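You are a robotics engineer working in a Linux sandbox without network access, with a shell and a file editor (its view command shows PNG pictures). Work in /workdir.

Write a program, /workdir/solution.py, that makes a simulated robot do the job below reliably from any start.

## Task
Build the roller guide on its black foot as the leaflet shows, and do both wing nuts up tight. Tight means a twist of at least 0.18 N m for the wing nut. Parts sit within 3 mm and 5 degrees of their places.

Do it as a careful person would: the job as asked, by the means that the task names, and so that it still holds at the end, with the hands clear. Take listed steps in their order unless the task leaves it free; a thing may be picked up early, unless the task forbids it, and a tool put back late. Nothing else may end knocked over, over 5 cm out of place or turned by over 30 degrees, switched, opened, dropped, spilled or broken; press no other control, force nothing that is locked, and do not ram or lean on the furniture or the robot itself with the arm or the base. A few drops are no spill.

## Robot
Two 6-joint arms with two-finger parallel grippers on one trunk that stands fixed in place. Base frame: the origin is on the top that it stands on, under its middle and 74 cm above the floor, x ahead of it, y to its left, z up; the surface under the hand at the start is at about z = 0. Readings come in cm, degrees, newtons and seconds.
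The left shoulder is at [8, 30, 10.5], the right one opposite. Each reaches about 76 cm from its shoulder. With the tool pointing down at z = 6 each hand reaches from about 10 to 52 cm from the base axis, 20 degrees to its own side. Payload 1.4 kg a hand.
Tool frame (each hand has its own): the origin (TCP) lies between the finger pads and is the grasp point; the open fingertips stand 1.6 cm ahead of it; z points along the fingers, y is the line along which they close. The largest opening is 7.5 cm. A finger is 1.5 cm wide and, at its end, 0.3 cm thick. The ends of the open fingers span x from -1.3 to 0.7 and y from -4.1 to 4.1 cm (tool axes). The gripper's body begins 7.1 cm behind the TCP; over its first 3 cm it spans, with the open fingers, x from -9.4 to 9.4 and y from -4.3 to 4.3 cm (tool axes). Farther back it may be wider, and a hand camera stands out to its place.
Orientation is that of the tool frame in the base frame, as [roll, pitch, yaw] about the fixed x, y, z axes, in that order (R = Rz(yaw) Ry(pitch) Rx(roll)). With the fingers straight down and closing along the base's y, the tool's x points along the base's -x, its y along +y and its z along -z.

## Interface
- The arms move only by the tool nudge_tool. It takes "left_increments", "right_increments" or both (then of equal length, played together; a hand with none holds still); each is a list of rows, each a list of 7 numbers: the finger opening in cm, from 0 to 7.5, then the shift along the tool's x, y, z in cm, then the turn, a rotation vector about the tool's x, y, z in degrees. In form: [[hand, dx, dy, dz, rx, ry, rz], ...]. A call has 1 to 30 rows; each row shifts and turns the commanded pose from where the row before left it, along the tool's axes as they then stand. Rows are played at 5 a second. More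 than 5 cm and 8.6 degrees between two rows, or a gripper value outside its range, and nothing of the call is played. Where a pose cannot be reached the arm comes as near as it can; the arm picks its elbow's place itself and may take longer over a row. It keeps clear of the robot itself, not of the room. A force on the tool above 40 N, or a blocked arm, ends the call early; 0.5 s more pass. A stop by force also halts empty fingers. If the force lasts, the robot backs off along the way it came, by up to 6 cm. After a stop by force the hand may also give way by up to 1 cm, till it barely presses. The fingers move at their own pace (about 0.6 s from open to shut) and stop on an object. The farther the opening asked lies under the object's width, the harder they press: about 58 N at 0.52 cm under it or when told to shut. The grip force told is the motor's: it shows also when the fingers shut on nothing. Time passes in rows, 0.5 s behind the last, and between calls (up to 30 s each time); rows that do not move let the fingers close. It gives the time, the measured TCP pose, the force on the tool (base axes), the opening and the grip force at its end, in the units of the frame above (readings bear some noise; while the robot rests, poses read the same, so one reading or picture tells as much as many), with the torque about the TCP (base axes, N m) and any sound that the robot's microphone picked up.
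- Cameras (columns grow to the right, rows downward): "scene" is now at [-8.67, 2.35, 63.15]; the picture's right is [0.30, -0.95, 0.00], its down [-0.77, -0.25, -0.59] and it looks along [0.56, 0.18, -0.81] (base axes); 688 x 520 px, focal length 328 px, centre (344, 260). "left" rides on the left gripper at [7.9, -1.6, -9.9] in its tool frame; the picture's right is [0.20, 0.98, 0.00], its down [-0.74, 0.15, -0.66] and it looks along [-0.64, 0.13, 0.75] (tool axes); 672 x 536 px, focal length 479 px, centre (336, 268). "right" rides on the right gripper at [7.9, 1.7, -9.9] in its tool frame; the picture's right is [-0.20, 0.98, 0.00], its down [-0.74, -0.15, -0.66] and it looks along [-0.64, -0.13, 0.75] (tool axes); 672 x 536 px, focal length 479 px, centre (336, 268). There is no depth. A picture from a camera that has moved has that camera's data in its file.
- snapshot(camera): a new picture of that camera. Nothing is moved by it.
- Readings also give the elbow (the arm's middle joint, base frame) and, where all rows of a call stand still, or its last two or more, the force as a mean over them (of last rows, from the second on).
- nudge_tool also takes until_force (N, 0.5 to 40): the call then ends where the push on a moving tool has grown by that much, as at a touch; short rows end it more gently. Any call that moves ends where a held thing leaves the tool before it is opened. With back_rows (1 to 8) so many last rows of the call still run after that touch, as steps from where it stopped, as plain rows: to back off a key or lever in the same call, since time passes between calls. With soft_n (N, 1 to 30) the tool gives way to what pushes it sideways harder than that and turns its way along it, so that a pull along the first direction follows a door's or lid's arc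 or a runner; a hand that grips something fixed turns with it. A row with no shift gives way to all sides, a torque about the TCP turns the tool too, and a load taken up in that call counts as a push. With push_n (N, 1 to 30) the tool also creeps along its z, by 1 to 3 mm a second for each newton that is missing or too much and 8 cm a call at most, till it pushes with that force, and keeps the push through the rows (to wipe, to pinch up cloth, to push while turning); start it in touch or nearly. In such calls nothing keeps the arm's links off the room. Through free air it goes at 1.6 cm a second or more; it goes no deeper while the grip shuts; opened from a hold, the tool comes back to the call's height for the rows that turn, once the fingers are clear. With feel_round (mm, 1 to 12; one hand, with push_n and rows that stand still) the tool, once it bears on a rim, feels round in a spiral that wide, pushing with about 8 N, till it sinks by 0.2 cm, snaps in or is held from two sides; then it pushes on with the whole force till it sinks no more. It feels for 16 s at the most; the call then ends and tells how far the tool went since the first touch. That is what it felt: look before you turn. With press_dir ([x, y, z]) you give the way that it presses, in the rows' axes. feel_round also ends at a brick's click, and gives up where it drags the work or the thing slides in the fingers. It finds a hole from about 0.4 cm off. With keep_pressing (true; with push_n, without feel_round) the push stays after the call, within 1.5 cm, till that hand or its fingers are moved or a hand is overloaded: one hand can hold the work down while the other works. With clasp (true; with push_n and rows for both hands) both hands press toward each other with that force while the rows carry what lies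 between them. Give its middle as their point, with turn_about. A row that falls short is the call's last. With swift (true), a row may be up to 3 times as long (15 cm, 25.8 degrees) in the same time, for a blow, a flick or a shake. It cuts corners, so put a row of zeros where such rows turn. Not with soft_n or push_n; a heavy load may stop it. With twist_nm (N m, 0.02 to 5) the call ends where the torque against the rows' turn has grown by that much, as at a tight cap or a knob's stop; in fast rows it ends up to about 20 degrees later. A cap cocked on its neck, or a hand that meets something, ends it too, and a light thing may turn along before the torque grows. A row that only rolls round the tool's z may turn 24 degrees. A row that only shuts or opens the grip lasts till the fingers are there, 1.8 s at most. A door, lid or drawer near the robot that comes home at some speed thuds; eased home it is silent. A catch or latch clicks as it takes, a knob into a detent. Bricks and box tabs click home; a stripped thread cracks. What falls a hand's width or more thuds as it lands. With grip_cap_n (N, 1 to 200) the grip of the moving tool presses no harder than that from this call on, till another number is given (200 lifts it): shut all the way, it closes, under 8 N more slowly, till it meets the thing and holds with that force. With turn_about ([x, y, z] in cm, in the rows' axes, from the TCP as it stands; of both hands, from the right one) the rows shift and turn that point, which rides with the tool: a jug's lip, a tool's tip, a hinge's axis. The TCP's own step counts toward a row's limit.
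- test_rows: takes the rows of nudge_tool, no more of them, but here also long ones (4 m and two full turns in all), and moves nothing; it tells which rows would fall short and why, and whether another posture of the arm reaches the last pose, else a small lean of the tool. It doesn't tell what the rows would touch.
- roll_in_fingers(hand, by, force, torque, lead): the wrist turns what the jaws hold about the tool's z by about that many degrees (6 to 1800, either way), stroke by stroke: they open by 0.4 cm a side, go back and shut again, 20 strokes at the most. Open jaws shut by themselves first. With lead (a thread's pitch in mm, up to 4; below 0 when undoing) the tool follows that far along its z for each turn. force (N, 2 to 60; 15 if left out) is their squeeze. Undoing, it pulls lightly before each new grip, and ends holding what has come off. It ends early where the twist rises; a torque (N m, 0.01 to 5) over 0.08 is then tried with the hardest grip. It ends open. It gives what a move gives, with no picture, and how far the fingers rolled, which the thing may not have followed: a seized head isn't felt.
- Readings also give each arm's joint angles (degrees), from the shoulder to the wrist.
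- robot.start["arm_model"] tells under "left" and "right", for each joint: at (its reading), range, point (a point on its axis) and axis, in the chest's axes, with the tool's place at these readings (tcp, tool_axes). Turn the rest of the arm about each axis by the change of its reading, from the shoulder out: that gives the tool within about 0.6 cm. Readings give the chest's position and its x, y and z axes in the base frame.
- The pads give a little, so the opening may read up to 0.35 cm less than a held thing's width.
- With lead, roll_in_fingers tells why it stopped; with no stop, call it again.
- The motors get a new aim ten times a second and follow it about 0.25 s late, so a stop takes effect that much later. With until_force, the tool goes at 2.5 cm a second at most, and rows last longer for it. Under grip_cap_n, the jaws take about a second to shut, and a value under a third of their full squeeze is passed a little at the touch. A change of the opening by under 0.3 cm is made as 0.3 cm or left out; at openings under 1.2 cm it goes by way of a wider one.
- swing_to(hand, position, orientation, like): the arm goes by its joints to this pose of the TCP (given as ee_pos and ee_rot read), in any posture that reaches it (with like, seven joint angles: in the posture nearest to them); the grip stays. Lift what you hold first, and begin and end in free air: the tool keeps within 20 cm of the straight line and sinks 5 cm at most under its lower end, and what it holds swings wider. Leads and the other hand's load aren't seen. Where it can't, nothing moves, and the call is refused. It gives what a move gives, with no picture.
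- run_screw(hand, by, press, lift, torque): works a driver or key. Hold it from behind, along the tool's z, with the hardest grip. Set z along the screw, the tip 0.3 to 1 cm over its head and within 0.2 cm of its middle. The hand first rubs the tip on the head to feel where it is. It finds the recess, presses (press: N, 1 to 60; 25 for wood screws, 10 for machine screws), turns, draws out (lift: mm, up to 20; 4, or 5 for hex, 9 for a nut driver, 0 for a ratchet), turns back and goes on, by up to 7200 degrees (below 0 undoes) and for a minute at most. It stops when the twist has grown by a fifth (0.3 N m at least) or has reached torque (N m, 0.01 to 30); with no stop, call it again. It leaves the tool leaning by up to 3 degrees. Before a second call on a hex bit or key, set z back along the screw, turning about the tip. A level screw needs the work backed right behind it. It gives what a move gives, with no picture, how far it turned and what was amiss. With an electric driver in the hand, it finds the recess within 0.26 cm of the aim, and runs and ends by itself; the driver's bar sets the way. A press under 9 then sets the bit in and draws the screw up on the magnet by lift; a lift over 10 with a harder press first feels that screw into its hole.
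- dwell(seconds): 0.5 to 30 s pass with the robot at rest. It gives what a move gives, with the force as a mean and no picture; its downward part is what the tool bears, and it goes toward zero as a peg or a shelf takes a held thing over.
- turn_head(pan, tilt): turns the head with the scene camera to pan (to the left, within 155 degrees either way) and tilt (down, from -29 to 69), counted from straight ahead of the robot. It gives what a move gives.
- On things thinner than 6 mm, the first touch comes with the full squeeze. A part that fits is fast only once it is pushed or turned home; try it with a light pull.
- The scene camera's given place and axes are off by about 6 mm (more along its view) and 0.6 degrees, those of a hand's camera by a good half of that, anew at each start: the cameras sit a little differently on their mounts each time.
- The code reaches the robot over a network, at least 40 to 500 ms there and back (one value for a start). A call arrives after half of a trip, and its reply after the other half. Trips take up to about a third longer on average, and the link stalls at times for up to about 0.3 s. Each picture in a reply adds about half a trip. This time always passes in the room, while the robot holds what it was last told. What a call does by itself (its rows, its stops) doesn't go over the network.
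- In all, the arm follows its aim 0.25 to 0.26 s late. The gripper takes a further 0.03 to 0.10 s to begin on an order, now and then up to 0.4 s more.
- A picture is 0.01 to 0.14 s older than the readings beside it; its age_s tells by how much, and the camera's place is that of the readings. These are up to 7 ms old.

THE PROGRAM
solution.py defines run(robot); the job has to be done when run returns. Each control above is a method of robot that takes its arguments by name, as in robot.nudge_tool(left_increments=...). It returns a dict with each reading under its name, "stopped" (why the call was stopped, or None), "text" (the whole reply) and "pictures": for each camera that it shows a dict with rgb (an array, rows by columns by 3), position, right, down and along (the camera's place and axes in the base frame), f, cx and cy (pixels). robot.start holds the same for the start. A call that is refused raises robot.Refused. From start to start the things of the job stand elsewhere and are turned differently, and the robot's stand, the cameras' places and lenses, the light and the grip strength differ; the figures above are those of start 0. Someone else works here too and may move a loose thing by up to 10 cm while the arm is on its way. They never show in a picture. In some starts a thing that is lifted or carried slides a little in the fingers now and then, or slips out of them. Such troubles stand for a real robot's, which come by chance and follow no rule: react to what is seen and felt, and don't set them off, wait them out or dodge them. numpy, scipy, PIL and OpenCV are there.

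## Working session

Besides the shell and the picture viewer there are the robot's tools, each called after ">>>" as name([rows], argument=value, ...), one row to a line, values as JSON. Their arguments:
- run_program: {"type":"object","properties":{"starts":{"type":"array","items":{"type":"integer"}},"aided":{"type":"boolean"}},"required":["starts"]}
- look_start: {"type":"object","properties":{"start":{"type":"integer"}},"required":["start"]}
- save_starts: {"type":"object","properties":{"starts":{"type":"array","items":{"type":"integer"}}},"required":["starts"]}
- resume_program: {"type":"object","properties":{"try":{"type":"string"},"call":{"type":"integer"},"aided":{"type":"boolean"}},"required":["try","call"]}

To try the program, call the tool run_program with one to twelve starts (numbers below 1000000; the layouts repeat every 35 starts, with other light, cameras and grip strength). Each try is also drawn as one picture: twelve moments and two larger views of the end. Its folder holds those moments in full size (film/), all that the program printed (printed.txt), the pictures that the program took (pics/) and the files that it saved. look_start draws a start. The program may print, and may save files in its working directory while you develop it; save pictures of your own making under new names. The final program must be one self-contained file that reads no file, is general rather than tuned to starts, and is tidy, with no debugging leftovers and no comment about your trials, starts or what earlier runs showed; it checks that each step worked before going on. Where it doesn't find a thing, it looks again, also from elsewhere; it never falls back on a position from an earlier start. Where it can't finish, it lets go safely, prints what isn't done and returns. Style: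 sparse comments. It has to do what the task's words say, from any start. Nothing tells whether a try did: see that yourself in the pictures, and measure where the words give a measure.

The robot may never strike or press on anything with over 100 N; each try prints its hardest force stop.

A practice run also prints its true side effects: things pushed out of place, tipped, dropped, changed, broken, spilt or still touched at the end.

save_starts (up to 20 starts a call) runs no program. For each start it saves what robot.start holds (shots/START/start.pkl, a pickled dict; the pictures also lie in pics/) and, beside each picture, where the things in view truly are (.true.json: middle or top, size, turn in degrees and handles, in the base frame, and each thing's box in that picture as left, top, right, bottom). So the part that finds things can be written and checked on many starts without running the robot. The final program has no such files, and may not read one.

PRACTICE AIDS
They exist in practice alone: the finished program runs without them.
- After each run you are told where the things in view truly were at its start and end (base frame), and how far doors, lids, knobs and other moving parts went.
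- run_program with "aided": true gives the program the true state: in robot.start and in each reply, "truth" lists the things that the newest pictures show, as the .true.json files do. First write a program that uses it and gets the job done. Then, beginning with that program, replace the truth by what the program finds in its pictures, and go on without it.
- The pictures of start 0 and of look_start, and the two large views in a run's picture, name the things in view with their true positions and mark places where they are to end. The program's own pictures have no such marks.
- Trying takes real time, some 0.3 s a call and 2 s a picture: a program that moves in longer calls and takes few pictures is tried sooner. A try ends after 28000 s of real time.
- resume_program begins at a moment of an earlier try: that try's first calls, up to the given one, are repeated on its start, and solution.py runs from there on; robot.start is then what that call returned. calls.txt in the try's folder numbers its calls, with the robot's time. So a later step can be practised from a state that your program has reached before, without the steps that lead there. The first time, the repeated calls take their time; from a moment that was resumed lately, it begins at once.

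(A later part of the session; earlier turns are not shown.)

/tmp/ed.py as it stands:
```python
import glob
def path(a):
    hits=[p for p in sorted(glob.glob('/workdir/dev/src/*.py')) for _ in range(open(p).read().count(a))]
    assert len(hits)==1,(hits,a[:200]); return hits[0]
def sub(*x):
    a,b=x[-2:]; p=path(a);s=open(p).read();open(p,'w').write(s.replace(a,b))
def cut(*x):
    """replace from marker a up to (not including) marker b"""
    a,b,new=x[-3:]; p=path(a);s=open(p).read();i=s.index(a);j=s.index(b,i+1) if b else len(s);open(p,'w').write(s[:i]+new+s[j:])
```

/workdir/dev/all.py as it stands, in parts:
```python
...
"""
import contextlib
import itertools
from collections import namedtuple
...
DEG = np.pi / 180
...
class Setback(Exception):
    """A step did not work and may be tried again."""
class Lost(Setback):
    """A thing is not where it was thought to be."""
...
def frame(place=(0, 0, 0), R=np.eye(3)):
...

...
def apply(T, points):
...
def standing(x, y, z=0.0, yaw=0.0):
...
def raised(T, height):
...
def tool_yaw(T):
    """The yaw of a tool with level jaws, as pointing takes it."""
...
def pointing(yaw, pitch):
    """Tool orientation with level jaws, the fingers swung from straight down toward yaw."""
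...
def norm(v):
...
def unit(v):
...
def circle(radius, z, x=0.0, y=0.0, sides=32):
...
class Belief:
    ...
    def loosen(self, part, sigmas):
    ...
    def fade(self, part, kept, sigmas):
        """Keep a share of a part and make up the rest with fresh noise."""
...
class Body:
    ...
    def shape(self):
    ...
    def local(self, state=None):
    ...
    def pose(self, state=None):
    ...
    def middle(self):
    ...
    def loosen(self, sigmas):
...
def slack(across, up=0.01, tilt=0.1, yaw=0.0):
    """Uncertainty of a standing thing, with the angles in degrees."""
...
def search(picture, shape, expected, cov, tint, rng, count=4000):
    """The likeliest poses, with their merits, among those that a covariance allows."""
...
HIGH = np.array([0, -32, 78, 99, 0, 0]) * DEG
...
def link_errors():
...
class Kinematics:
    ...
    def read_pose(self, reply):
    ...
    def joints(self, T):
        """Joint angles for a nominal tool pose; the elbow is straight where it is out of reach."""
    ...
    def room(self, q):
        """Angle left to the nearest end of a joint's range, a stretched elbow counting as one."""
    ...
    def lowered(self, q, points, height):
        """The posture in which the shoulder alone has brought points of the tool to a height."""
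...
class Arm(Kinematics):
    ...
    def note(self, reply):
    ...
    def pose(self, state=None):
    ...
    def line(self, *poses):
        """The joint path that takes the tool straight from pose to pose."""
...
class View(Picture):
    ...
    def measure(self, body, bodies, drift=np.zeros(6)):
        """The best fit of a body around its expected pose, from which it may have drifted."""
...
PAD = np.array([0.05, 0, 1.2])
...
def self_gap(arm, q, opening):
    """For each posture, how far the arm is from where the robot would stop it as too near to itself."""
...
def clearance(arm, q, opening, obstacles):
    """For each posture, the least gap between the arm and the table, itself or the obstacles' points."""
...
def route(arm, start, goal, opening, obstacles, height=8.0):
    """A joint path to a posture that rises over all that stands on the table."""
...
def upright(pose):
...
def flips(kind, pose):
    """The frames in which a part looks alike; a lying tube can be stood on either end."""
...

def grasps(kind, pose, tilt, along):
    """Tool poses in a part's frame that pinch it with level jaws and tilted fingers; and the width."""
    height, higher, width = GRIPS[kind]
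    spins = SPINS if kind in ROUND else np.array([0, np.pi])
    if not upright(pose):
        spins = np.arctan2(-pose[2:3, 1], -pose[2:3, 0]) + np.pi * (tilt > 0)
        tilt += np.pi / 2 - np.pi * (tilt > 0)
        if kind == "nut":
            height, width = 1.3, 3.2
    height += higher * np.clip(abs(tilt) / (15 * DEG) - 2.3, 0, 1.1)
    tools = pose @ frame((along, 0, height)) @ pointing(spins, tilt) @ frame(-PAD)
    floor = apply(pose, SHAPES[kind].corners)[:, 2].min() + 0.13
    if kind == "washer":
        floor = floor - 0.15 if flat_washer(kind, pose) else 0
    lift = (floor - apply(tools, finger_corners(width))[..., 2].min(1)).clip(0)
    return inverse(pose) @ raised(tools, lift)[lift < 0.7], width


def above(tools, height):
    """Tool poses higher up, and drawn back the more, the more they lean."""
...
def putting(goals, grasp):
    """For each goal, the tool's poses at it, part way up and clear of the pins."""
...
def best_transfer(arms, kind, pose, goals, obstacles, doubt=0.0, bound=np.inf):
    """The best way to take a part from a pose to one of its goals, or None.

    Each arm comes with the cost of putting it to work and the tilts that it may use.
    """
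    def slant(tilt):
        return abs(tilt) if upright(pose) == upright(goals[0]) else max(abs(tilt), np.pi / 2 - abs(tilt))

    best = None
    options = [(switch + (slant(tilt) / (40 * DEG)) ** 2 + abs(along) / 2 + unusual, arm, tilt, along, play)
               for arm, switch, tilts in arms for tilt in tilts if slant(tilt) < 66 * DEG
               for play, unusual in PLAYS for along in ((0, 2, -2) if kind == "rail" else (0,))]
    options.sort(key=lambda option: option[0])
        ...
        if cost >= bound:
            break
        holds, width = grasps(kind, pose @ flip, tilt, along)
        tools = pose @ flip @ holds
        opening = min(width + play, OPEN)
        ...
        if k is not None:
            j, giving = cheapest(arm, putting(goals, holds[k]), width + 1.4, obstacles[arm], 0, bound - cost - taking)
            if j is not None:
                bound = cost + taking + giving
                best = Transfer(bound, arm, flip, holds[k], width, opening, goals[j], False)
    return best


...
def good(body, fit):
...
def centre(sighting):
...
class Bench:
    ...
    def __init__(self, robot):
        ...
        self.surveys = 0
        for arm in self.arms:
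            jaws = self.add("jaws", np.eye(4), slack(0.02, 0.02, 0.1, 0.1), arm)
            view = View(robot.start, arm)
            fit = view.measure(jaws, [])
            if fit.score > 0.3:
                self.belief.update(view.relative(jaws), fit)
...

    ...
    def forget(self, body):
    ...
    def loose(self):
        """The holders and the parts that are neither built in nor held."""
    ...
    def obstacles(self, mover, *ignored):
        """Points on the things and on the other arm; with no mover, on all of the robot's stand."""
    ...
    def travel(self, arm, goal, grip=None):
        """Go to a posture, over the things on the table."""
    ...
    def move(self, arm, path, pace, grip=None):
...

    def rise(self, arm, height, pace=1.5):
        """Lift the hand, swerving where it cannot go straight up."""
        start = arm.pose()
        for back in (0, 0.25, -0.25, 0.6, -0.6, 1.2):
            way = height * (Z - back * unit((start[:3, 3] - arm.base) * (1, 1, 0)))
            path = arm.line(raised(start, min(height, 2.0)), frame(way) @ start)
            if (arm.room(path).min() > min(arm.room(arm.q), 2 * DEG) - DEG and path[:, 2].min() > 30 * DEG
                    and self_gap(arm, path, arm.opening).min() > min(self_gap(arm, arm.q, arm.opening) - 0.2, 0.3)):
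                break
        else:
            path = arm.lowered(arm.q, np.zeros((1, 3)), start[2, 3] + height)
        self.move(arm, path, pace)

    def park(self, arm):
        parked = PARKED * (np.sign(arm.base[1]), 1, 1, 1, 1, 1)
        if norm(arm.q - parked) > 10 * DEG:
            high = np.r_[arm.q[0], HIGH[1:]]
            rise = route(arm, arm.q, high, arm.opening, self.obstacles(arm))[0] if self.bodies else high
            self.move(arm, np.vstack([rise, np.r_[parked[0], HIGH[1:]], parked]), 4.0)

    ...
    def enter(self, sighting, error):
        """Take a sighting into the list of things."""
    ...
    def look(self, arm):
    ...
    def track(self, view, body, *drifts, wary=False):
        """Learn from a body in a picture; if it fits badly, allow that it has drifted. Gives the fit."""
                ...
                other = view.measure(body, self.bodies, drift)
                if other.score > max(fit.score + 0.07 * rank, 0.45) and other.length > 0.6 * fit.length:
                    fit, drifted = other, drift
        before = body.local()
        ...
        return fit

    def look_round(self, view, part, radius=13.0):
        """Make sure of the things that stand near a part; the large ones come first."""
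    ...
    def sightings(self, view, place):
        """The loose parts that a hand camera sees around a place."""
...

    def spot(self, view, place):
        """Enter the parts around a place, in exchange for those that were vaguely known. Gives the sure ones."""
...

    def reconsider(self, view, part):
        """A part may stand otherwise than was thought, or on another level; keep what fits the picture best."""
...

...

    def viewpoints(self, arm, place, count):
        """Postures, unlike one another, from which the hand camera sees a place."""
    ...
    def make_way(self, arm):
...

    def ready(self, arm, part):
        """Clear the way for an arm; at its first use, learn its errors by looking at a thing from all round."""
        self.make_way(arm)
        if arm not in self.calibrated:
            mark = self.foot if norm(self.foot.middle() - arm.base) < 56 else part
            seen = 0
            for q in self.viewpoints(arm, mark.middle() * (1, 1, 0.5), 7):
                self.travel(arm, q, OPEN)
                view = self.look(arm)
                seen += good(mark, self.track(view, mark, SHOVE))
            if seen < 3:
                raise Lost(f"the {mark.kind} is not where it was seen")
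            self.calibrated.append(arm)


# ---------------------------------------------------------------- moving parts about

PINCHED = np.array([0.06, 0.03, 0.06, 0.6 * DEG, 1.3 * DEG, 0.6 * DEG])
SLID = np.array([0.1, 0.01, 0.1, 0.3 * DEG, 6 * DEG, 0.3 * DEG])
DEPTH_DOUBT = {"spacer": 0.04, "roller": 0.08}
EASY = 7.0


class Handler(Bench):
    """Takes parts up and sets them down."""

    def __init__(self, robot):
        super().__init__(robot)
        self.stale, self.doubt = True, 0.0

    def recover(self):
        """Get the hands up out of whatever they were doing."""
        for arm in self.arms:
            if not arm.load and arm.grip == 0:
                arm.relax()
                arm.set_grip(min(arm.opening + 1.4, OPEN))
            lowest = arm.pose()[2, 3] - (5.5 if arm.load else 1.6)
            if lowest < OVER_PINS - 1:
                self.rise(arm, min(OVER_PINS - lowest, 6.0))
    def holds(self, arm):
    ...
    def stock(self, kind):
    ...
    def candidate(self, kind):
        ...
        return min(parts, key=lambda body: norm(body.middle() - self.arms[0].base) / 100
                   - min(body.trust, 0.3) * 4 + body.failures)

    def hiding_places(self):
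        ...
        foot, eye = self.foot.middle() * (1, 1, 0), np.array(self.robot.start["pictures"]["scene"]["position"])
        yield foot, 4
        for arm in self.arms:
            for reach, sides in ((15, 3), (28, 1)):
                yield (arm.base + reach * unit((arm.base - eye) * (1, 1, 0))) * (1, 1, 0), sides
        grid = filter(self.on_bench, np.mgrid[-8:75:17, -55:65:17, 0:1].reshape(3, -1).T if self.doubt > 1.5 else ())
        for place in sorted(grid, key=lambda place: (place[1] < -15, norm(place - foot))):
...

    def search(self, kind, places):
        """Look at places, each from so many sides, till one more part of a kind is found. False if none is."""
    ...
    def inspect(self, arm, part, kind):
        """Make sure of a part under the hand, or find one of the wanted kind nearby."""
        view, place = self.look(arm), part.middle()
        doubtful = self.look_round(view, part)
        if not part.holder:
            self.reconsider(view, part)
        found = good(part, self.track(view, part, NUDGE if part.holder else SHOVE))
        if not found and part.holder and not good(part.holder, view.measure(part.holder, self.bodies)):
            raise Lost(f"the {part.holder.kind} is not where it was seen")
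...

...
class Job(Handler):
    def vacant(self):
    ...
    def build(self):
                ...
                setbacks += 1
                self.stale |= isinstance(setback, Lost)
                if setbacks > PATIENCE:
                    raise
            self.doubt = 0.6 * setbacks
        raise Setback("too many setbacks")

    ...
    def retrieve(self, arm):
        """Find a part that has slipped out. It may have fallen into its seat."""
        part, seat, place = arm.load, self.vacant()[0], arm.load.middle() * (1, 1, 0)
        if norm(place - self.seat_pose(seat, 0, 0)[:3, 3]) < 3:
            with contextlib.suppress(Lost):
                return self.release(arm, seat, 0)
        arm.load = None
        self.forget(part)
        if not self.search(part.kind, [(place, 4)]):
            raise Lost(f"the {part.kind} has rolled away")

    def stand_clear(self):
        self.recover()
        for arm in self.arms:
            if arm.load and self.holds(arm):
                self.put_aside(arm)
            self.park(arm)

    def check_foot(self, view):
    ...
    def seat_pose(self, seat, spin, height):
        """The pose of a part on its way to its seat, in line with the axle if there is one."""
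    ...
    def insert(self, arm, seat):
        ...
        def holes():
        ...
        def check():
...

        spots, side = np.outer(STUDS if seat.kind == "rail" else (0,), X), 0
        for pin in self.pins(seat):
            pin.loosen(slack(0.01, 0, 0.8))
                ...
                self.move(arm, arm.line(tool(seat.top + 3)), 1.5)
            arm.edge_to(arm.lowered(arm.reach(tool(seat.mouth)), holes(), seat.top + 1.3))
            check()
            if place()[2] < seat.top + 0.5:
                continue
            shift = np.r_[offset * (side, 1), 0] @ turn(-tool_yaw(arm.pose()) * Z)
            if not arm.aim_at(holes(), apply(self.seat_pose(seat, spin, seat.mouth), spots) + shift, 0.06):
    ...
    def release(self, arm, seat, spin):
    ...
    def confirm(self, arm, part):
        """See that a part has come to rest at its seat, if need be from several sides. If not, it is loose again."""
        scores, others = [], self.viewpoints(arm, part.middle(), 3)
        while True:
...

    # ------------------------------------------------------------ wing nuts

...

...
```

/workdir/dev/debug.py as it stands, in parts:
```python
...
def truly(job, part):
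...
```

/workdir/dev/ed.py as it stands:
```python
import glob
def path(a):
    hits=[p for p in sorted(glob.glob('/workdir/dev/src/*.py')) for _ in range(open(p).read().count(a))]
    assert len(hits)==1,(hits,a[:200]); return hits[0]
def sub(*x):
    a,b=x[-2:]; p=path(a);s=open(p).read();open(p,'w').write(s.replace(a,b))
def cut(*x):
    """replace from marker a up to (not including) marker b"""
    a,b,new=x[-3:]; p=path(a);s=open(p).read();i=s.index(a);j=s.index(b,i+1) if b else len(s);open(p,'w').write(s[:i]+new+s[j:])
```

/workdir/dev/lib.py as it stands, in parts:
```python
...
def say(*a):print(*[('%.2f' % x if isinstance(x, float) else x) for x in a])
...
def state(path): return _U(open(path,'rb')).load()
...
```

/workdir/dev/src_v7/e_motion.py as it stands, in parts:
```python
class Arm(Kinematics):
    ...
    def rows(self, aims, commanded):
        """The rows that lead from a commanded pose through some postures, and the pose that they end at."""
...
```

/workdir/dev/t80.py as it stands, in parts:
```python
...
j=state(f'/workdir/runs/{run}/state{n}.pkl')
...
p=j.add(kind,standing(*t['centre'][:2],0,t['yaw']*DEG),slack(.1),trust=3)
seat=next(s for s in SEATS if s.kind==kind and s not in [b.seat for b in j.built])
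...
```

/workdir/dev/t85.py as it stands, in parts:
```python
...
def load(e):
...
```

```bash
cd /workdir; grep -E "SETBACK|survey|plan " runs/036_start24/say.txt | grep -v replan | cut -c1-330; python dev/lst.py 24 | cut -c1-100
```

```text
 12   30 survey lea(65,17)1.0 sta(48,38)0.8 tra(36,3)0.9 spa(36,0)0.0 spa(36,5)0.0 foo(35,19)0.9 rai(46,-6)0.9 rol(18,-5)0.9 rol(16,10)0.9 spa(32,-16)0.8 spa(38,-10)0.7 rol(28,4)0.6 bus(52,26)0.6 bus(40,39)0.6 bus(43,24)0.5 nut(37,-5)0.5 nut(46,9)0.5 axl(48,38)0.3 axl(47,34)0.3 bus(50,24)0.3 bus(41,40)0.3 axl(6,18)0.2 axl(49,43)
 12   30 plan axle [ 5.944 18.498  0.4  ] none
 28   97 SETBACK no axle where one was expected
 28   97 plan axle [46.839 33.77   3.1  ] left cost 0.8 tilt 5 goal [34.991 15.916  0.452]
 52  152 plan axle [47.698 38.919  3.097] left cost 0.1 tilt 10 goal [34.609 19.102  0.451]
 85  226 plan axle [48.475 43.436  3.102] left cost 0.6 tilt 10 goal [34.024 22.658  0.457]
111  278 SETBACK no washer was seen
121  300 survey lea(65,17)3.0 foo(35,19)3.0 axl(35,19)3.0 axl(35,16)3.0 axl(34,23)3.0 boa(20,47)0.4 was(17,48)0.0 was(15,43)0.0 sta(48,39)0.7 tra(36,3)0.9 spa(36,0)0.0 spa(36,5)0.0 rai(47,-6)0.7 rol(19,-5)0.7 spa(32,-16)0.6 nut(37,-5)0.6 spa(38,-10)0.5 nut(47,10)0.5 rol(29,5)0.5 rol(27,4)0.5 bus(42,24)0.4 rol(17,10)0.4 rol(15,9)
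121  300 plan washer [19.042 52.501  1.85 ] left cost 2.8 tilt 0 goal [35.196 15.534  4.398]
141  357 plan washer [16.611 48.819  1.859] left cost 2.0 tilt 0 goal [34.575 18.999  4.405]
158  398 plan washer [14.544 44.181  1.845] left cost 2.1 tilt 0 goal [33.943 22.573  4.407]
176  441 plan bush [40.506 39.083  1.4  ] left cost 0.7 tilt 0 goal [35.202 15.464  4.004]
193  478 plan bush [42.326 23.928  1.4  ] left cost 1.4 tilt 0 goal [34.69  18.938  4.007]
195  484 SETBACK no bush where one was expected
196  493 plan bush [44.376 24.752  1.4  ] left cost 0.6 tilt 0 goal [35.518 18.819  4.008]
214  535 plan bush [51.758 25.201  1.4  ] left cost 2.1 tilt 10 goal [35.011 22.123  4.007]
239  592 plan roller [17.227 10.434  1.3  ] left cost 1.2 tilt 0 goal [36.397 15.136  3.405]
241  598 SETBACK no roller where one was expected
242  602 plan roller [17.125  9.141  1.298] left cost 0.2 tilt 0 goal [36.275 15.214  3.411]
259  638 plan roller [28.509  3.861  1.3  ] left cost 0.4 tilt 5 goal [35.615 18.807  3.41 ]
279  684 plan roller [18.899 -5.797  1.301] left cost 0.3 tilt 5 goal [34.77  22.328  3.418]
296  719 plan spacer [35.888 14.774  3.2  ] left cost 4.8 tilt 0 goal [36.461 12.574  5.011]
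300  752 SETBACK no spacer where one was expected
300  752 plan spacer [ 38.196 -10.029   1.6  ] left cost 1.1 tilt 15 goal [36.526 12.52   5.013]
325  813 plan spacer [ 38.206 -10.448   1.6  ] left cost 0.6 tilt 15 goal [34.301 24.971  5.024]
327  819 SETBACK no spacer where one was expected
328  822 plan spacer [ 32.142 -16.173   1.601] left cost 1.9 tilt 20 goal [34.258 24.992  5.024]
351  869 plan rail [46.712 -6.501  0.603] left cost 2.1 tilt 25 goal [35.231 18.769  4.819]
393  966 plan nut [38.638 22.693  0.84 ] left cost 12.4 tilt 10 goal [23. 10.  0.]
395  982 SETBACK no nut where one was expected
396  988 plan nut [46.559  9.72   0.84 ] left cost 2.7 tilt 0 goal [36.251 12.52   6.112]
536 1320 plan nut [36.212 -5.347  0.84 ] left cost 3.6 tilt 5 goal [25.5  0.   0. ]
547 1348 SETBACK the fingers did not close on the nut
558 1373 survey lea(66,17)3.0 foo(35,19)3.0 axl(35,19)3.0 axl(36,15)3.0 axl(35,22)3.0 was(35,19)3.0 was(35,22)3.0 rai(35,19)3.0 rol(35,22)3.0 spa(36,13)3.0 nut(36,13)3.0 rol(35,19)3.0 rol(36,15)3.0 bus(36,15)3.0 bus(35,19)3.0 bus(35,22)3.0 spa(34,25)3.0 was(36,15)3.0 sta(48,38)0.9 tra(36,3)0.9 nut(36,-6)0.8 axl(6,18)0.2 axl(6,-3
558 1373 plan nut [36.177 -5.821  0.84 ] left cost 3.7 tilt 5 goal [25.5  0.   0. ]
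577 1429 plan nut [25.413  0.085  0.84 ] left cost 2.1 tilt 0 goal [34.209 25.053  6.131]
== 24 L [39.85, 29.48, 11.63] R [39.76, -29.5, 12.16] [35.0, 62.9]
  bush (40,41,1.4)(43,26,1.4)(50,27,1.4) | foot (34,20,3.4 y100) | roller (16,11,1.3)(18,-4,1.3)(27,
```

```bash
cd /workdir/dev; cat > /tmp/e1.py <<'E'
from ed import *
cut('    def rise(self, arm, height, pace=1.5):','    def park(self, arm):','''    def rise(self, arm, height, pace=1.5):
        """Lift the hand, swerving where it cannot go straight up."""
        def merit(path, most, penalty=0.0):
            fits = arm.room(path).min() > min(arm.room(arm.q), 2 * DEG) - DEG and path[:, 2].min() > 30 * DEG
            return min(self_gap(arm, path, arm.opening).min(), most) - penalty - 9 * (not fits)

        start = arm.pose()
        out = unit((start[:3, 3] - arm.base) * (1, 1, 0))
        swung = arm.lowered(arm.q, np.zeros((1, 3)), start[2, 3] + height)
        options = [(min(self_gap(arm, np.linspace(arm.q, swung, 9)[1:], arm.opening).min(), 0.3) - 0.2, swung)]
        for back in (0, 0.25, -0.25, 0.6, -0.6, 1.2):
            path = arm.line(raised(start, min(height, 2.0)), frame(height * (Z - back * out)) @ start)
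            options.append((merit(path, 0.3, 0.15 * abs(back)), path))
        for slant in circle(height, height, sides=12):
            path = arm.line(frame(slant) @ start)
            options.append((merit(path, -0.3), path))
        self.move(arm, max(options, key=lambda option: option[0])[1], pace)

''')
sub('''        spots, side = np.outer(STUDS if seat.kind == "rail" else (0,), X), 0
''','''        spots, side, headroom = np.outer(STUDS if seat.kind == "rail" else (0,), X), 0, 1.3
''')
sub('''holes(), seat.top + 1.3))
            check()
            if place()[2] < seat.top + 0.5:
                continue
''','''holes(), seat.top + headroom))
            check()
            if place()[2] < seat.top + 0.5:
                headroom = min(headroom + 1, 3.3)
                continue
''')
# tracking: large drifts in the hand need more evidence
sub('''                if other.score > max(fit.score + 0.07 * rank, 0.45) and other.length > 0.6 * fit.length:
''','''                needed = 0.07 * rank + (body.holder is view.arm) * min(0.2 * norm(gap(other.pose, fit.pose)[:3]), 0.1)
                if other.score > max(fit.score + needed, 0.45) and other.length > 0.6 * fit.length:
''')
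cut('    def spot(self, view, place):','    def reconsider(','''    def twins(self, kind, place):
        """The loose things that may be the same as one seen at a place."""
        return [body for body in self.loose() if TINTS[body.kind] == TINTS[kind] and norm(body.middle() - place) < 2.8]

    def spot(self, view, place):
        """Enter the parts around a place, in exchange for those that were vaguely known. Gives the sure ones."""
        sure = []
        for sighting in self.sightings(view, place):
            twins = self.twins(sighting.kind, centre(sighting))
            if any(twin.trust >= SURE for twin in twins):
                continue
            for twin in twins:
                self.forget(twin)
            body = self.enter(sighting._replace(merit=1 + sighting.merit), 0.7 if view.arm in self.calibrated else 2.5)
            if not body.holder:
                self.reconsider(view, body)
            fit = view.measure(body, self.bodies)
            say('spotted', sighting.kind, centre(sighting), sighting.merit, '%.2f/%d/%.1f' % (fit.score, fit.length, fit.surprise))
            if good(body, fit) and (body.holder or fit.score + sighting.merit > 1.35 and fit.length > 110 and fit.surprise < 2.8):
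                self.track(view, body)
                sure.append(body)
            elif norm(apply(self.foot.pose(), self.foot.shape.skin) - body.middle()).min() < 4 and not twins:
                self.forget(body)
            else:
                body.failures = min([twin.failures for twin in twins], default=TRIES)
        return sure

''')
cut('    def ready(self, arm, part):',None,'''    def ready(self, arm, part):
        """Clear the way for an arm; at its first use, learn its errors by looking at a thing from all round."""
        self.make_way(arm)
        if arm not in self.calibrated:
            mark, views = self.foot if norm(self.foot.middle() - arm.base) < 56 else part, []
            for q in self.viewpoints(arm, mark.middle() * (1, 1, 0.5), 7):
                self.travel(arm, q, OPEN)
                views.append(self.look(arm))
            self.calibrate(arm, mark, views)

    def calibrate(self, arm, mark, views):
        """Fit a thing in all views; while the fits are poor, begin anew with another view."""
        belief, results = self.belief, []
        before = belief.mean, belief.cov, mark.trust
        for first in range(len(views)):
            belief.mean, belief.cov, mark.trust = before[0].copy(), before[1].copy(), before[2]
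            scores = []
            for view in views[first:] + views[:first]:
                scores.append(self.track(view, mark, *[SHOVE] * (not scores)).score)
                belief.fade(arm.lash, 0, BACKLASH)
            results.append((np.mean(scores) - GOOD.get(mark.kind, 0.6), (belief.mean, belief.cov, mark.trust)))
            say('calibrated', first, np.mean(scores))
            if results[-1][0] > 0.18:
                break
        margin, best = max(results, key=lambda result: result[0], default=(0, before))
        belief.mean, belief.cov, mark.trust = best if margin > 0 else before
        if margin <= 0:
            raise Lost(f"the {mark.kind} is not where it was seen")
        self.calibrated.append(arm)

    def distrust(self):
        """Have the errors of the empty-handed arms learnt again."""
        for arm in [arm for arm in self.calibrated if not arm.load]:
            self.belief.loosen(arm.errors, 0.5 * link_errors())
            self.calibrated.remove(arm)


''')
sub('''                   - min(body.trust, 0.3) * 4 + body.failures)''','''                   - min(body.trust, 0.3) * 4 - 0.5 * bool(body.holder) + body.failures)''')
sub('''        yield foot, 4
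        for arm in self.arms:
            for reach, sides in ((15, 3), (28, 1)):
                yield (arm.base + reach * unit((arm.base - eye) * (1, 1, 0))) * (1, 1, 0), sides
''','''        for arm in self.arms:
            for reach, sides in ((15, 3), (28, 1)):
                yield (arm.base + reach * unit((arm.base - eye) * (1, 1, 0))) * (1, 1, 0), sides
        yield foot, 4
''')
sub('''        view, place = self.look(arm), part.middle()
        doubtful = self.look_round(view, part)
''','''        view, place = self.look(arm), part.middle()
        for twin in self.twins(part.kind, place):
            if twin is not part:
                self.forget(twin)
        doubtful = self.look_round(view, part)
''')
sub('''                self.stale |= isinstance(setback, Lost)
''','''                self.stale |= isinstance(setback, Lost)
                if setbacks % 4 == 0:
                    self.distrust()
''')
cut('''        arm.load = None
        self.forget(part)
        if not self.search(''','    def stand_clear','''        arm.load = None
        self.seek(part)

    def seek(self, part):
        """Find a part that has fallen, and make it the next to be taken."""
        place, known = part.middle() * (1, 1, 0), self.stock(part.kind)
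        self.forget(part)
        if not self.search(part.kind, [(place, 4)]):
            raise Lost(f"the {part.kind} has rolled away")
        min(self.stock(part.kind), key=lambda body: norm(body.middle() - place)).failures = -1

'''.replace('place, known = part.middle() * (1, 1, 0), self.stock(part.kind)','place = part.middle() * (1, 1, 0)'))
sub('''        part, seat, place = arm.load, self.vacant()[0], arm.load.middle() * (1, 1, 0)
        if norm(place - self.seat_pose(seat, 0, 0)[:3, 3]) < 3:
            with contextlib.suppress(Lost):
                return self.release(arm, seat, 0)
''','''        part, seat = arm.load, self.vacant()[0]
        if norm((part.middle() - self.seat_pose(seat, 0, 0)[:3, 3])[:2]) < 3:
            return self.release(arm, seat, 0)
''')
sub('import contextlib\n','')
cut('''        scores, others = [], self.viewpoints(arm, part.middle(), 3)''','    # ------------------------------------------------------------ wing nuts','''        scores, others = [], self.viewpoints(arm, part.middle(), 4)
        while True:
            view = self.look(arm)
            self.check_foot(view)
            fit = self.track(view, part, slack(0.05, 1.3, 3), slack(0.8, 0.05, 1), slack(0.6, 1.3, 3))
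            if fit.length > 30:
                scores.append(fit.score)
            truly(self, part)
            off = part.local()[:3, 3] - (part.seat.x, 0, part.seat.rest)
            seated = norm(off[:2]) < 0.4 and abs(off[2]) < 0.3
            # From one side, an axle that stands beside its socket can look like one that stands in it.
            done = fit.score > 0.68 and seated and len(scores) > (part.kind == "axle")
            q = None if done else next((q for q in others if norm(q - view.q) > 30 * DEG), None)
            if q is None:
                break
            self.travel(arm, q, OPEN)
        seen = scores and max(np.mean(scores) + 0.15, scores[-1]) > 0.68
        if not (seen and seated):
            self.built.remove(part)
            part.failures = -1
            if not seen:
                self.seek(part)
            raise Setback(f"the {part.kind} is not at its seat")

''')
# wing-tip grasp
cut('def grasps(kind, pose, tilt, along):','    height += higher','''def holds(kind, pose, goal):
    """The ways to hold a part for a goal, each as (shift along it, whether by the wing tips)."""
    if kind == "nut":
        return [(0, False)] * bool(upright(pose)) + [(0, True)] * bool(goal[2, 3] < 1)
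    return [(along, False) for along in ((0, 2, -2) if kind == "rail" else (0,))]


def grasps(kind, pose, tilt, along, by_tips):
    """Tool poses in a part's frame that pinch it with level jaws and tilted fingers; and the width."""
    height, higher, width = (1.3, 0, 3.2) if by_tips else GRIPS[kind]
    spins = SPINS if kind in ROUND else np.array([0, np.pi]) + by_tips * np.pi / 2
    if not upright(pose):
        spins = np.arctan2(-pose[2:3, 1], -pose[2:3, 0]) + np.pi * (tilt > 0)
        tilt += np.pi / 2 - np.pi * (tilt > 0)
''')
cut('    options = [(switch + (slant(tilt)','        tools = pose @ flip @ holds','''    options = [(switch + (slant(tilt) / (40 * DEG)) ** 2 + abs(along) / 2 + 5 * (by_tips and upright(pose)) + unusual,
                arm, tilt, along, by_tips, play)
               for arm, switch, tilts in arms for tilt in tilts if slant(tilt) < 66 * DEG
               for play, unusual in PLAYS for along, by_tips in holds(kind, pose, goals[0])]
    options.sort(key=lambda option: option[0])
    for (cost, arm, tilt, along, by_tips, play), flip in itertools.product(options, flips(kind, pose)):
        if cost >= bound:
            break
        pinches, width = grasps(kind, pose @ flip, tilt, along, by_tips)
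''')
sub('tools = pose @ flip @ holds','tools = pose @ flip @ pinches')
sub('putting(goals, holds[k])','putting(goals, pinches[k])')
sub('flip, holds[k], width','flip, pinches[k], width')
E
cp ed.py /tmp/ed.py; python /tmp/e1.py; cat t80.py; export OMP_NUM_THREADS=1; python t80.py 035_start29 496 nut 12 -37
```

```text
from lib import *
import time
run,n,kind,x,y=sys.argv[1],sys.argv[2],sys.argv[3],float(sys.argv[4]),float(sys.argv[5])
j=state(f'/workdir/runs/{run}/state{n}.pkl')
for a in j.arms: a.shyness=.5
j.doubt=0
A=pickle.load(open('layouts.pkl','rb'))[int(run.split('start')[1])%35]
t=min((t for L in A.values() for t in L),key=lambda t:np.hypot(t['centre'][0]-x,t['centre'][1]-y)); print(t['name'],t['centre'],t['yaw'],t['tilt'])
for b in j.loose():
    if norm(b.middle()[:2]-t['centre'][:2])<2.5: j.forget(b)
p=j.add(kind,standing(*t['centre'][:2],0,t['yaw']*DEG),slack(.1),trust=3)
seat=next(s for s in SEATS if s.kind==kind and s not in [b.seat for b in j.built])
t0=time.time(); tr=j.plan(p,seat); print(show(tr),tr and (tr.opening,tr.relay),time.time()-t0)
if tr:
    T=p.pose()@tr.flip@tr.grasp; q=tr.arm.reach(T); print(q/DEG,tool_yaw(T)/DEG,tool_pitch(T)/DEG,'gap open/closed',self_gap(tr.arm,q,tr.opening)+.5,self_gap(tr.arm,q,tr.width)+.5)
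wing nut [12.4, -36.6, 0.9] -143.0 0
['right', 'cost 26.6 tilt 35', 'goal', array([ 10.5, -12.5,   0. ])] (2.9000000000000004, True) 28.452935457229614
[  5.761   2.974 131.689  76.654  16.752 -26.327] 36.99999999999998 -35.00000000000001 gap open/closed 0.21363883944725082 0.21363883944725082
```

```bash
cd /workdir/dev; cat >> t80.py <<'E'
if len(sys.argv)>6:
  arm=min(j.arms,key=lambda a:norm(a.base-p.middle())); ob=j.obstacles(arm,p); rows=[]
  for tips in (False,True):
    for tilt in TILTS:
        h,w=grasps(kind,p.pose(),tilt,0,tips); tools=p.pose()@h
        for play in (1.6,.8,7.5):
          op=min(w+play,OPEN)
          for T in tools:
            q=arm.reach(np.stack([T,above(T,2),above(T,5)]))
            if arm.room(q).min()>0: rows.append((clearance(arm,q,op,ob).min(),tips,tilt/DEG,op,tool_yaw(T)/DEG,arm.room(q).min()/DEG,*(self_gap(arm,q,op)+.5),*(q[0]/DEG)))
  for r in sorted(rows,key=lambda r:-r[0])[:14]: print(np.round(r,2))
E
export OMP_NUM_THREADS=1; python t80.py 035_start29 496 nut 12 -37 all; grep -n -A12 "plan nut \[ 12" ../runs/036_start29/say.txt | cut -c1-150 | head -40
```

```text
wing nut [12.4, -36.6, 0.9] -143.0 0
['right', 'cost 26.6 tilt 35', 'goal', array([ 10.5, -12.5,   0. ])] (2.9000000000000004, True) 29.255545139312744
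[  5.761   2.974 131.689  76.654  16.752 -26.327] 36.99999999999998 -35.00000000000001 gap open/closed 0.21363883944725082 0.21363883944725082
[ -0.29   0.   -35.     2.9   37.    10.39   0.21   0.3    0.37   5.76   2.97 131.69  76.65  16.75 -26.33]
[ -0.29   0.   -35.     2.1   37.    10.39   0.21   0.5    0.63   5.76   2.97 131.69  76.65  16.75 -26.33]
[ -0.3    0.   -30.     2.1   37.    11.03   0.2    0.38   0.22   3.78  -3.19 133.39  76.01  15.37 -29.44]
[ -0.39   0.   -30.     2.9   37.    11.03   0.2    0.18   0.11   3.78  -3.19 133.39  76.01  15.37 -29.44]
[ -0.51   0.   -40.     2.9   37.     9.65  -0.01   0.28   0.64   7.38   9.1  129.88  77.52  17.95 -23.47]
[ -0.51   0.   -40.     2.1   37.     9.65  -0.01   0.28   0.9    7.38   9.1  129.88  77.52  17.95 -23.47]
[ -0.69   0.   -25.     2.1   37.    11.56  -0.03  -0.03  -0.19   1.37  -9.36 134.96  75.59  13.75 -32.87]
[ -0.77   0.   -25.     2.9   37.    11.56  -0.05  -0.27  -0.19   1.37  -9.36 134.96  75.59  13.75 -32.87]
[ -0.82   1.   -40.     4.   -53.     3.17  -0.32  -0.11   1.48 -50.47  18.93 114.97  86.25  -2.1    2.19]
[ -0.83   1.   -45.     4.   -53.     0.65  -0.33   0.     1.71 -50.58  23.69 112.4   89.05  -2.21   1.97]
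[ -0.86   1.   -35.     4.   -53.     5.02  -0.36  -0.16   1.41 -50.34  13.55 117.44  84.15  -1.97   2.43]
[ -0.9    1.   -30.     4.   -53.     6.81  -0.4   -0.22   1.34 -50.19   8.05 119.94  82.16  -1.83   2.68]
[ -0.94   1.   -25.     4.   -53.     8.5   -0.44  -0.28   1.27 -50.01   2.4  122.46  80.3   -1.66   2.95]
[ -1.06   1.   -40.     4.8  -53.     3.17  -0.56  -0.34   1.32 -50.47  18.93 114.97  86.25  -2.1    2.19]
632:557 1073 plan nut [ 12.505 -36.394   0.84 ] right cost 24.5 tilt 35 goal [ 10.5 -12.5   0. ]
633-557 1073 route margin -0.41
634-559 1104 SETBACK the right arm was stopped: right hand out of reach, approached as far as the arm can
635:559 1104 plan nut [ 12.505 -36.394   0.84 ] none
636-560 1104    rival 0 True 0.31 against 0.31
637-560 1104    see nut 0.28/370/1.8 [0. 0. 0. 0. 0. 0.] 
638-560 1104 SETBACK no nut where one was expected
639-567 1147    see foot 0.88/609/1.1 [ 0.  0. -0. -0.  0. -0.] 
640-567 1147 spotted nut [22.388  6.959  2.44 ] 0.62
641-567 1147    rival 0 True 0.43 against 0.48
642-567 1147    rival 1.60 True 0.46 against 0.48
643-567 1147    rival 0 True 0.46 against 0.48
644-567 1147    rival 1.60 True 0.43 against 0.48
645-567 1147    see nut 0.55/126/1.6 [ 4.2  9.8 -0.   0.  -0.  -7. ] 
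646-567 1147 plan nut [22.152  7.995  2.44 ] left cost 6.9 tilt 0 goal [24.467  3.793  6.135]
647-569 1154    see foot 0.87/968/3.3 [-0.1 -0.   0.  -0.   0.   0. ] 
--
776:599 1251 plan nut [ 12.714 -36.586   0.84 ] none
777-600 1251    rival 0 True 0.85 against 0.85
778-600 1251    rival 0 True 0.85 against 0.85
779-600 1251    see nut 0.85/340/0.2 [-1.  -1.4  0.   0.  -0.   0. ] DRIFT 1.20
780-600 1251 replan none
781-600 1251 SETBACK no way to take the nut
782-602 1317 cpu 235.47
```

```bash
cd /workdir/dev; cat > t88.py <<'E'
from lib import *
j=state('/workdir/runs/035_start29/state496.pkl')
for a in j.arms: a.shyness=0
arm=j.arms[1]; P=np.array([12.4,-36.6,.55])
for op in (1.3,2.9):
  print('opening',op)
  for yaw in range(-90,91,15):
    rows=[]
    for tilt in range(-60,61,5):
        T=frame(P+(0,0,.2))@pointing(yaw*DEG,tilt*DEG)@frame(-PAD)
        q=arm.reach(np.stack([T,above(T,2),above(T,5)]))
        if arm.room(q).min()>2.5*DEG: g=self_gap(arm,q,op); rows.append((g.min(),tilt,*g,*(q[0]/DEG)))
    if rows: print(yaw,np.round(max(rows),1))
E
python t88.py; python - <<'E'
import pickle,numpy as np
np.set_printoptions(precision=1,suppress=True,linewidth=200)
L=pickle.load(open('/workdir/runs/036_start29/log.pkl','rb'))
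for d in L[556:561]:
    print(d['n'],d['call'],d.get('right_ee_pos'),d.get('right_ee_rot'),d.get('right_joint angles'),[ (k,v) for k,v in d.items() if 'reach' in k], len(d['kw'].get('right_increments',[])))
E
```

```text
opening 1.3
-90 [ -1.  -50.   -1.   -0.7   0.7 -74.8  27.5 114.8  86.7 -12.2  10.2]
-75 [  0.2 -45.    0.2   0.4   1.4 -64.6  23.8 114.6  86.1  -7.9   7.7]
-60 [  0.6 -45.    0.7   0.6   1.8 -55.   24.9 113.2  87.   -4.    3.8]
-45 [  0.8 -40.    0.8   0.8   2.  -45.5  20.  115.3  85.   -0.1  -0.2]
-30 [  1.  -45.    1.    1.1   2.2 -36.   24.9 113.4  86.9   3.7  -4. ]
-15 [  0.9 -45.    0.9   1.2   1.8 -26.4  23.8 115.1  85.8   7.5  -8. ]
0 [  1.  -50.    1.    1.2   1.7 -16.2  27.4 115.5  86.3  11.8 -10.4]
15 [  0.9 -55.    0.9   1.    1.5  -5.4  30.7 117.   85.9  16.  -12. ]
30 [  0.5 -60.    0.5   0.6   1.    5.9  33.8 119.5  84.6  20.1 -12.6]
45 [ -0.2 -45.   -0.2   0.1   0.4  14.6  13.  130.6  77.5  20.3 -22.5]
60 [ -1.8 -60.   -1.8  -1.6  -1.2  30.   28.9 130.4  77.3  25.  -16.3]
75 [ -3.8 -60.   -3.8  -3.6  -3.3  44.1  26.4 136.2  73.6  25.6 -16.9]
90 [ -5.7 -20.   -5.6  -5.7  -5.7  30.5 -41.8 147.5  85.3  16.6 -57.8]
opening 2.9
-90 [ -1.  -50.   -1.   -0.7   0.5 -74.8  27.5 114.8  86.7 -12.2  10.2]
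-75 [ -0.3 -45.   -0.2  -0.3   0.9 -64.6  23.8 114.6  86.1  -7.9   7.7]
-60 [  0.  -45.    0.1   0.    1.3 -55.   24.9 113.2  87.   -4.    3.8]
-45 [  0.3 -40.    0.3   0.4   1.6 -45.5  20.  115.3  85.   -0.1  -0.2]
-30 [  0.7 -45.    0.7   0.8   2.1 -36.   24.9 113.4  86.9   3.7  -4. ]
-15 [  0.9 -45.    0.9   1.2   1.8 -26.4  23.8 115.1  85.8   7.5  -8. ]
0 [  1.  -50.    1.    1.2   1.7 -16.2  27.4 115.5  86.3  11.8 -10.4]
15 [  0.9 -55.    0.9   1.    1.5  -5.4  30.7 117.   85.9  16.  -12. ]
30 [  0.5 -60.    0.5   0.6   1.    5.9  33.8 119.5  84.6  20.1 -12.6]
45 [ -0.2 -45.   -0.2   0.1   0.2  14.6  13.  130.6  77.5  20.3 -22.5]
60 [ -1.8 -60.   -1.8  -1.6  -1.2  30.   28.9 130.4  77.3  25.  -16.3]
75 [ -3.8 -60.   -3.8  -3.6  -3.3  44.1  26.4 136.2  73.6  25.6 -16.9]
90 [ -5.7 -20.   -5.6  -5.7  -5.7  30.5 -41.8 147.5  85.3  16.6 -57.8]
556 nudge_tool [17.1, -41.45, 10.76] [-179.9, 9.5, 35.4] [-51.7, -25.4, 0.0, 127.0, 78.9, 99.4, 92.9] [] 10
557 snapshot None None None [] 0
558 nudge_tool [14.11, -34.83, 9.08] [-165.6, -0.2, 137.1] [-18.8, -25.5, 0.0, 133.4, 78.3, 103.0, 24.7] [] 18
559 nudge_tool [13.64, -34.73, 8.7] [-164.5, -4.8, 152.2] [-13.3, -24.0, 0.0, 134.6, 78.0, 103.8, 14.9] [('right hand out of reach, approached as far as the arm can', "row 3 (row 3: the arm would meet the robot's body; short by 0.1 cm and 5.0 degrees)")] 17
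560 snapshot None None None [] 0
```

```bash
cd /workdir/dev; cat > /tmp/e2.py <<'E'
from ed import *
cut('def holds(kind, pose, goal):','    height += higher','''def holds(kind, pose, goal):
    """The ways to hold a part for a goal, each as (shift along it, turn about it)."""
    if kind == "nut" and upright(pose) and goal[2, 3] < 1:
        return (0, 0), (0, 22 * DEG), (0, -22 * DEG)
    return ((0, 0), (2, 0), (-2, 0)) if kind == "rail" else ((0, 0),)


def grasps(kind, pose, tilt, along, skew):
    """Tool poses in a part's frame that pinch it with level jaws and tilted fingers; and the width."""
    height, higher, width = GRIPS[kind]
    spins = SPINS if kind in ROUND else np.array([0, np.pi]) + skew
    if not upright(pose):
        spins = np.arctan2(-pose[2:3, 1], -pose[2:3, 0]) + np.pi * (tilt > 0)
        tilt += np.pi / 2 - np.pi * (tilt > 0)
        if kind == "nut":
            height, width = 1.3, 3.2
''')
sub('''abs(along) / 2 + 5 * (by_tips and upright(pose)) + unusual,
                arm, tilt, along, by_tips, play)''','''abs(along) / 2 + 8 * abs(skew) + unusual, arm, tilt, along, skew, play)''')
sub('for along, by_tips in holds','for along, skew in holds')
sub('for (cost, arm, tilt, along, by_tips, play), flip','for (cost, arm, tilt, along, skew, play), flip')
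sub('pose @ flip, tilt, along, by_tips)','pose @ flip, tilt, along, skew)')
E
python /tmp/e2.py; export OMP_NUM_THREADS=1; python t80.py 035_start29 496 nut 12 -37; python t80.py 035_start47 192 bush 10 20
```

```text
wing nut [12.4, -36.6, 0.9] -143.0 0
['right', 'cost 26.6 tilt 35', 'goal', array([ 10.5, -12.5,   0. ])] (2.9000000000000004, True) 34.02796006202698
[  5.761   2.974 131.689  76.654  16.752 -26.327] 36.99999999999998 -35.00000000000001 gap open/closed 0.21363883944725082 0.21363883944725082
bronze bush [9.8, 19.8, 1.4] 60.0 0
['left', 'cost 9.3 tilt 25', 'goal', array([30.702,  8.764,  4.018])] (7.5, False) 10.786947965621948
[-57.419   6.541 117.571  81.565   5.892 -11.243] -45.000000000000014 -24.99999999999999 gap open/closed 1.3112992898185751 -0.15272052890908805
```

```bash
cd /workdir/dev; sed -i 's/for tips in (False,True):/for tips in (0,22*DEG,-22*DEG):/' t80.py; export OMP_NUM_THREADS=1; python t80.py 035_start29 496 nut 12 -37 all
```

```text
wing nut [12.4, -36.6, 0.9] -143.0 0
['right', 'cost 26.6 tilt 35', 'goal', array([ 10.5, -12.5,   0. ])] (2.9000000000000004, True) 32.70336318016052
[  5.761   2.974 131.689  76.654  16.752 -26.327] 36.99999999999998 -35.00000000000001 gap open/closed 0.21363883944725082 0.21363883944725082
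[ -0.29   0.   -35.     2.9   37.    10.39   0.21   0.3    0.37   5.76   2.97 131.69  76.65  16.75 -26.33]
[ -0.29   0.   -35.     2.1   37.    10.39   0.21   0.5    0.63   5.76   2.97 131.69  76.65  16.75 -26.33]
[ -0.3    0.   -30.     2.1   37.    11.03   0.2    0.38   0.22   3.78  -3.19 133.39  76.01  15.37 -29.44]
[ -0.39   0.   -30.     2.9   37.    11.03   0.2    0.18   0.11   3.78  -3.19 133.39  76.01  15.37 -29.44]
[ -0.51   0.   -40.     2.9   37.     9.65  -0.01   0.28   0.64   7.38   9.1  129.88  77.52  17.95 -23.47]
[ -0.51   0.   -40.     2.1   37.     9.65  -0.01   0.28   0.9    7.38   9.1  129.88  77.52  17.95 -23.47]
[ -0.65  -0.38 -40.     2.9   15.     7.89  -0.15   0.23   1.02  -7.6   14.17 123.6   80.36  13.77 -17.56]
[ -0.65  -0.38 -40.     2.1   15.     7.89  -0.15   0.23   1.02  -7.6   14.17 123.6   80.36  13.77 -17.56]
[ -0.65  -0.38 -40.     7.5   15.     7.89  -0.15   0.1    0.48  -7.6   14.17 123.6   80.36  13.77 -17.56]
[ -0.69   0.   -25.     2.1   37.    11.56  -0.03  -0.03  -0.19   1.37  -9.36 134.96  75.59  13.75 -32.87]
[ -0.7   -0.38 -15.     2.9   15.    13.15  -0.2    0.17   0.6  -16.   -15.23 133.76  74.78   7.25 -29.94]
[ -0.7   -0.38 -15.     2.1   15.    13.15  -0.2    0.17   0.81 -16.   -15.23 133.76  74.78   7.25 -29.94]
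[ -0.71  -0.38 -10.     2.1   15.    13.7   -0.21  -0.16   0.42 -18.93 -21.24 135.49  74.45   5.18 -33.34]
[ -0.77   0.   -25.     2.9   37.    11.56  -0.05  -0.27  -0.19   1.37  -9.36 134.96  75.59  13.75 -32.87]
```

```bash
cd /workdir/dev; cat > t88.py <<'E'
from lib import *
j=state('/workdir/runs/035_start29/state496.pkl')
for a in j.arms: a.shyness=0
arm=j.arms[1]; pose=standing(12.4,-36.6,0,-143*DEG)
for op in (2.1,):
  print('opening',op,'tilts',list(range(-45,16,5)))
  for skew in range(-110,21,10):
    rows=[]
    for tilt in range(-45,16,5):
        h,w=grasps('nut',pose,tilt*DEG,0,skew*DEG); g=-9
        for T in pose@h:
            q=arm.reach(np.stack([T,above(T,2),above(T,5)]))
            if arm.room(q).min()>2.5*DEG: g=max(g,self_gap(arm,q,op).min())
        rows.append(g)
    print(skew,37+skew,np.round(rows,1))
E
python t88.py
```

```text
opening 2.1 tilts [-45, -40, -35, -30, -25, -20, -15, -10, -5, 0, 5, 10, 15]
-110 -73 [-9.   0.  -0.  -0.2 -0.4 -0.6 -0.7 -0.9 -1.1 -1.3 -1.5 -1.6 -1.9]
-100 -63 [-9.   0.2  0.2  0.1  0.1 -0.1 -0.6 -1.  -1.3 -1.8 -1.9 -1.8 -2. ]
-90 -53 [-9.   0.4  0.4  0.3 -0.3 -1.  -1.7 -2.2 -2.6 -3.2 -3.5 -3.4 -3.1]
-80 -43 [-9.   0.6  0.6 -0.2 -1.  -1.8 -2.6 -3.4 -4.  -4.5 -5.  -4.9 -4.4]
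-70 -33 [-9.   0.8  0.2 -0.6 -1.5 -2.3 -3.3 -4.2 -5.2 -5.6 -5.9 -5.6 -4.8]
-60 -23 [-9.   0.5 -0.2 -0.9 -1.7 -2.6 -3.4 -4.1 -4.6 -4.9 -5.2 -4.8 -4. ]
-50 -13 [-9.   0.3 -0.4 -1.1 -1.8 -2.4 -2.9 -3.2 -3.3 -3.7 -3.7 -3.3 -2.6]
-40 -3 [-9.   0.  -0.5 -1.  -1.5 -1.9 -2.1 -2.1 -2.3 -2.3 -2.1 -1.8 -2.3]
-30 7 [-9.  -0.1 -0.5 -0.8 -1.  -1.1 -1.1 -1.  -1.1 -1.  -1.5 -2.1 -2.5]
-20 17 [-9.  -0.2 -0.4 -0.5 -0.4 -0.3 -0.  -0.3 -0.8 -1.3 -1.8 -2.2 -2.5]
-10 27 [-9.  -0.1 -0.1  0.   0.3  0.2 -0.3 -0.7 -1.3 -1.8 -2.2 -2.6 -2.9]
0 37 [-9.  -0.   0.2  0.2 -0.2 -0.6 -1.1 -1.7 -2.1 -2.6 -2.9 -3.2 -3.3]
10 47 [-9.  -0.5 -0.7 -1.  -1.3 -1.7 -2.2 -2.6 -3.1 -3.4 -3.6 -3.5 -3.6]
20 57 [-9.  -1.7 -1.8 -2.2 -2.5 -2.9 -3.2 -3.6 -4.  -3.8 -3.5 -3.1 -3.1]
```

```bash
cd /workdir/dev; cat > t89.py <<'E'
from lib import *
j=state('/workdir/runs/036_start29/state496.pkl') if glob.glob('/workdir/runs/036_start29/state496.pkl') else state(sorted(glob.glob('/workdir/runs/036_start29/state*.pkl'))[-1])
L=pickle.load(open('/workdir/runs/036_start29/log.pkl','rb'))
arm=j.arms[1]; arm.note(L[556]); arm.shyness=.5
pose=standing(12.5,-36.4,0,-143*DEG)
h,w=grasps('nut',pose,-35*DEG,0,0); T=[T for T in pose@h if abs(tool_yaw(T)-37*DEG)<.1][0]
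goal=arm.reach(above(T,5)); ob=j.obstacles(arm)
print(arm.q/DEG,goal/DEG)
for op in (7.5,2.9):
    p,m=route(arm,arm.q,goal,op,ob); print(op,'direct',m,(self_gap(arm,p,op)+.5)[::2].round(1))
    ends=[np.r_[q[0],HIGH[1:]] for q in (arm.q,goal)]
    for a,b in zip([arm.q]+ends,ends+[goal]):
        p,m=route(arm,a,b,op,ob); print('  leg',m,(self_gap(arm,p,op)+.5)[::2].round(1))
q=arm.joints(arm.read_pose(L[559])); print('stopped at',q/DEG,self_gap(arm,q,2.9)+.5,self_gap(arm,q,7.5)+.5)
E
python t89.py
```

```text
[-51.63  -25.391 113.281  92.708   9.482  93.028] [  7.303  -3.794 124.352  91.263  15.585 -24.893]
7.5 direct -0.3068695162883577 [ 4.3  4.3  4.3  4.3  4.2  3.6  2.7  2.1  1.7  1.8  2.4  0.4 -1.4 -1.6 -0.7 -0.6 -0.9 -1.  -1.  -1. ]
  leg 2.338507343226537 [ 4.3  4.3  4.3  4.4  4.7  5.3  5.9  6.7  7.5  8.6  9.9 11.4 10.7  9.9  9.4  9.3  9.2  9.2  9.2  9.2]
  leg 7.205482904393364 [9.2 9.2 9.2 9.2 9.2 9.2 9.2 9.2 9.2 9.2 9.2 9.2 9.2 9.2 9.2 9.2 9.2 9.2 9.2 9.2]
  leg -0.6325271210972883 [ 9.2  9.2  9.2  9.2  8.9  8.4  7.7  6.9  5.9  4.9  3.9  3.   2.3  1.7  0.6 -0.4 -0.9 -1.  -1.  -1. ]
2.9 direct -1.7203652514200416 [ 4.3  4.3  4.3  4.3  4.2  3.9  3.7  3.4  2.9  2.2  2.   0.4 -1.4 -1.6 -0.7  0.3  0.3  0.3  0.3  0.3]
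  leg 2.338507343226537 [ 4.3  4.3  4.3  4.4  4.7  5.4  6.3  7.5  8.9 10.2 11.2 11.8 10.7  9.9  9.4  9.3  9.2  9.2  9.2  9.2]
  leg 7.205482904393364 [9.2 9.2 9.2 9.2 9.2 9.2 9.2 9.2 9.2 9.2 9.2 9.2 9.2 9.2 9.2 9.2 9.2 9.2 9.2 9.2]
  leg -0.3152533610240731 [9.2 9.2 9.2 9.2 8.9 8.4 7.7 6.9 5.9 4.9 3.9 3.  2.3 1.7 1.4 0.8 0.3 0.3 0.3 0.3]
stopped at [-13.201 -24.061 120.886  91.784  13.785  14.988] 0.16924851328275548 0.16924851328275548
```

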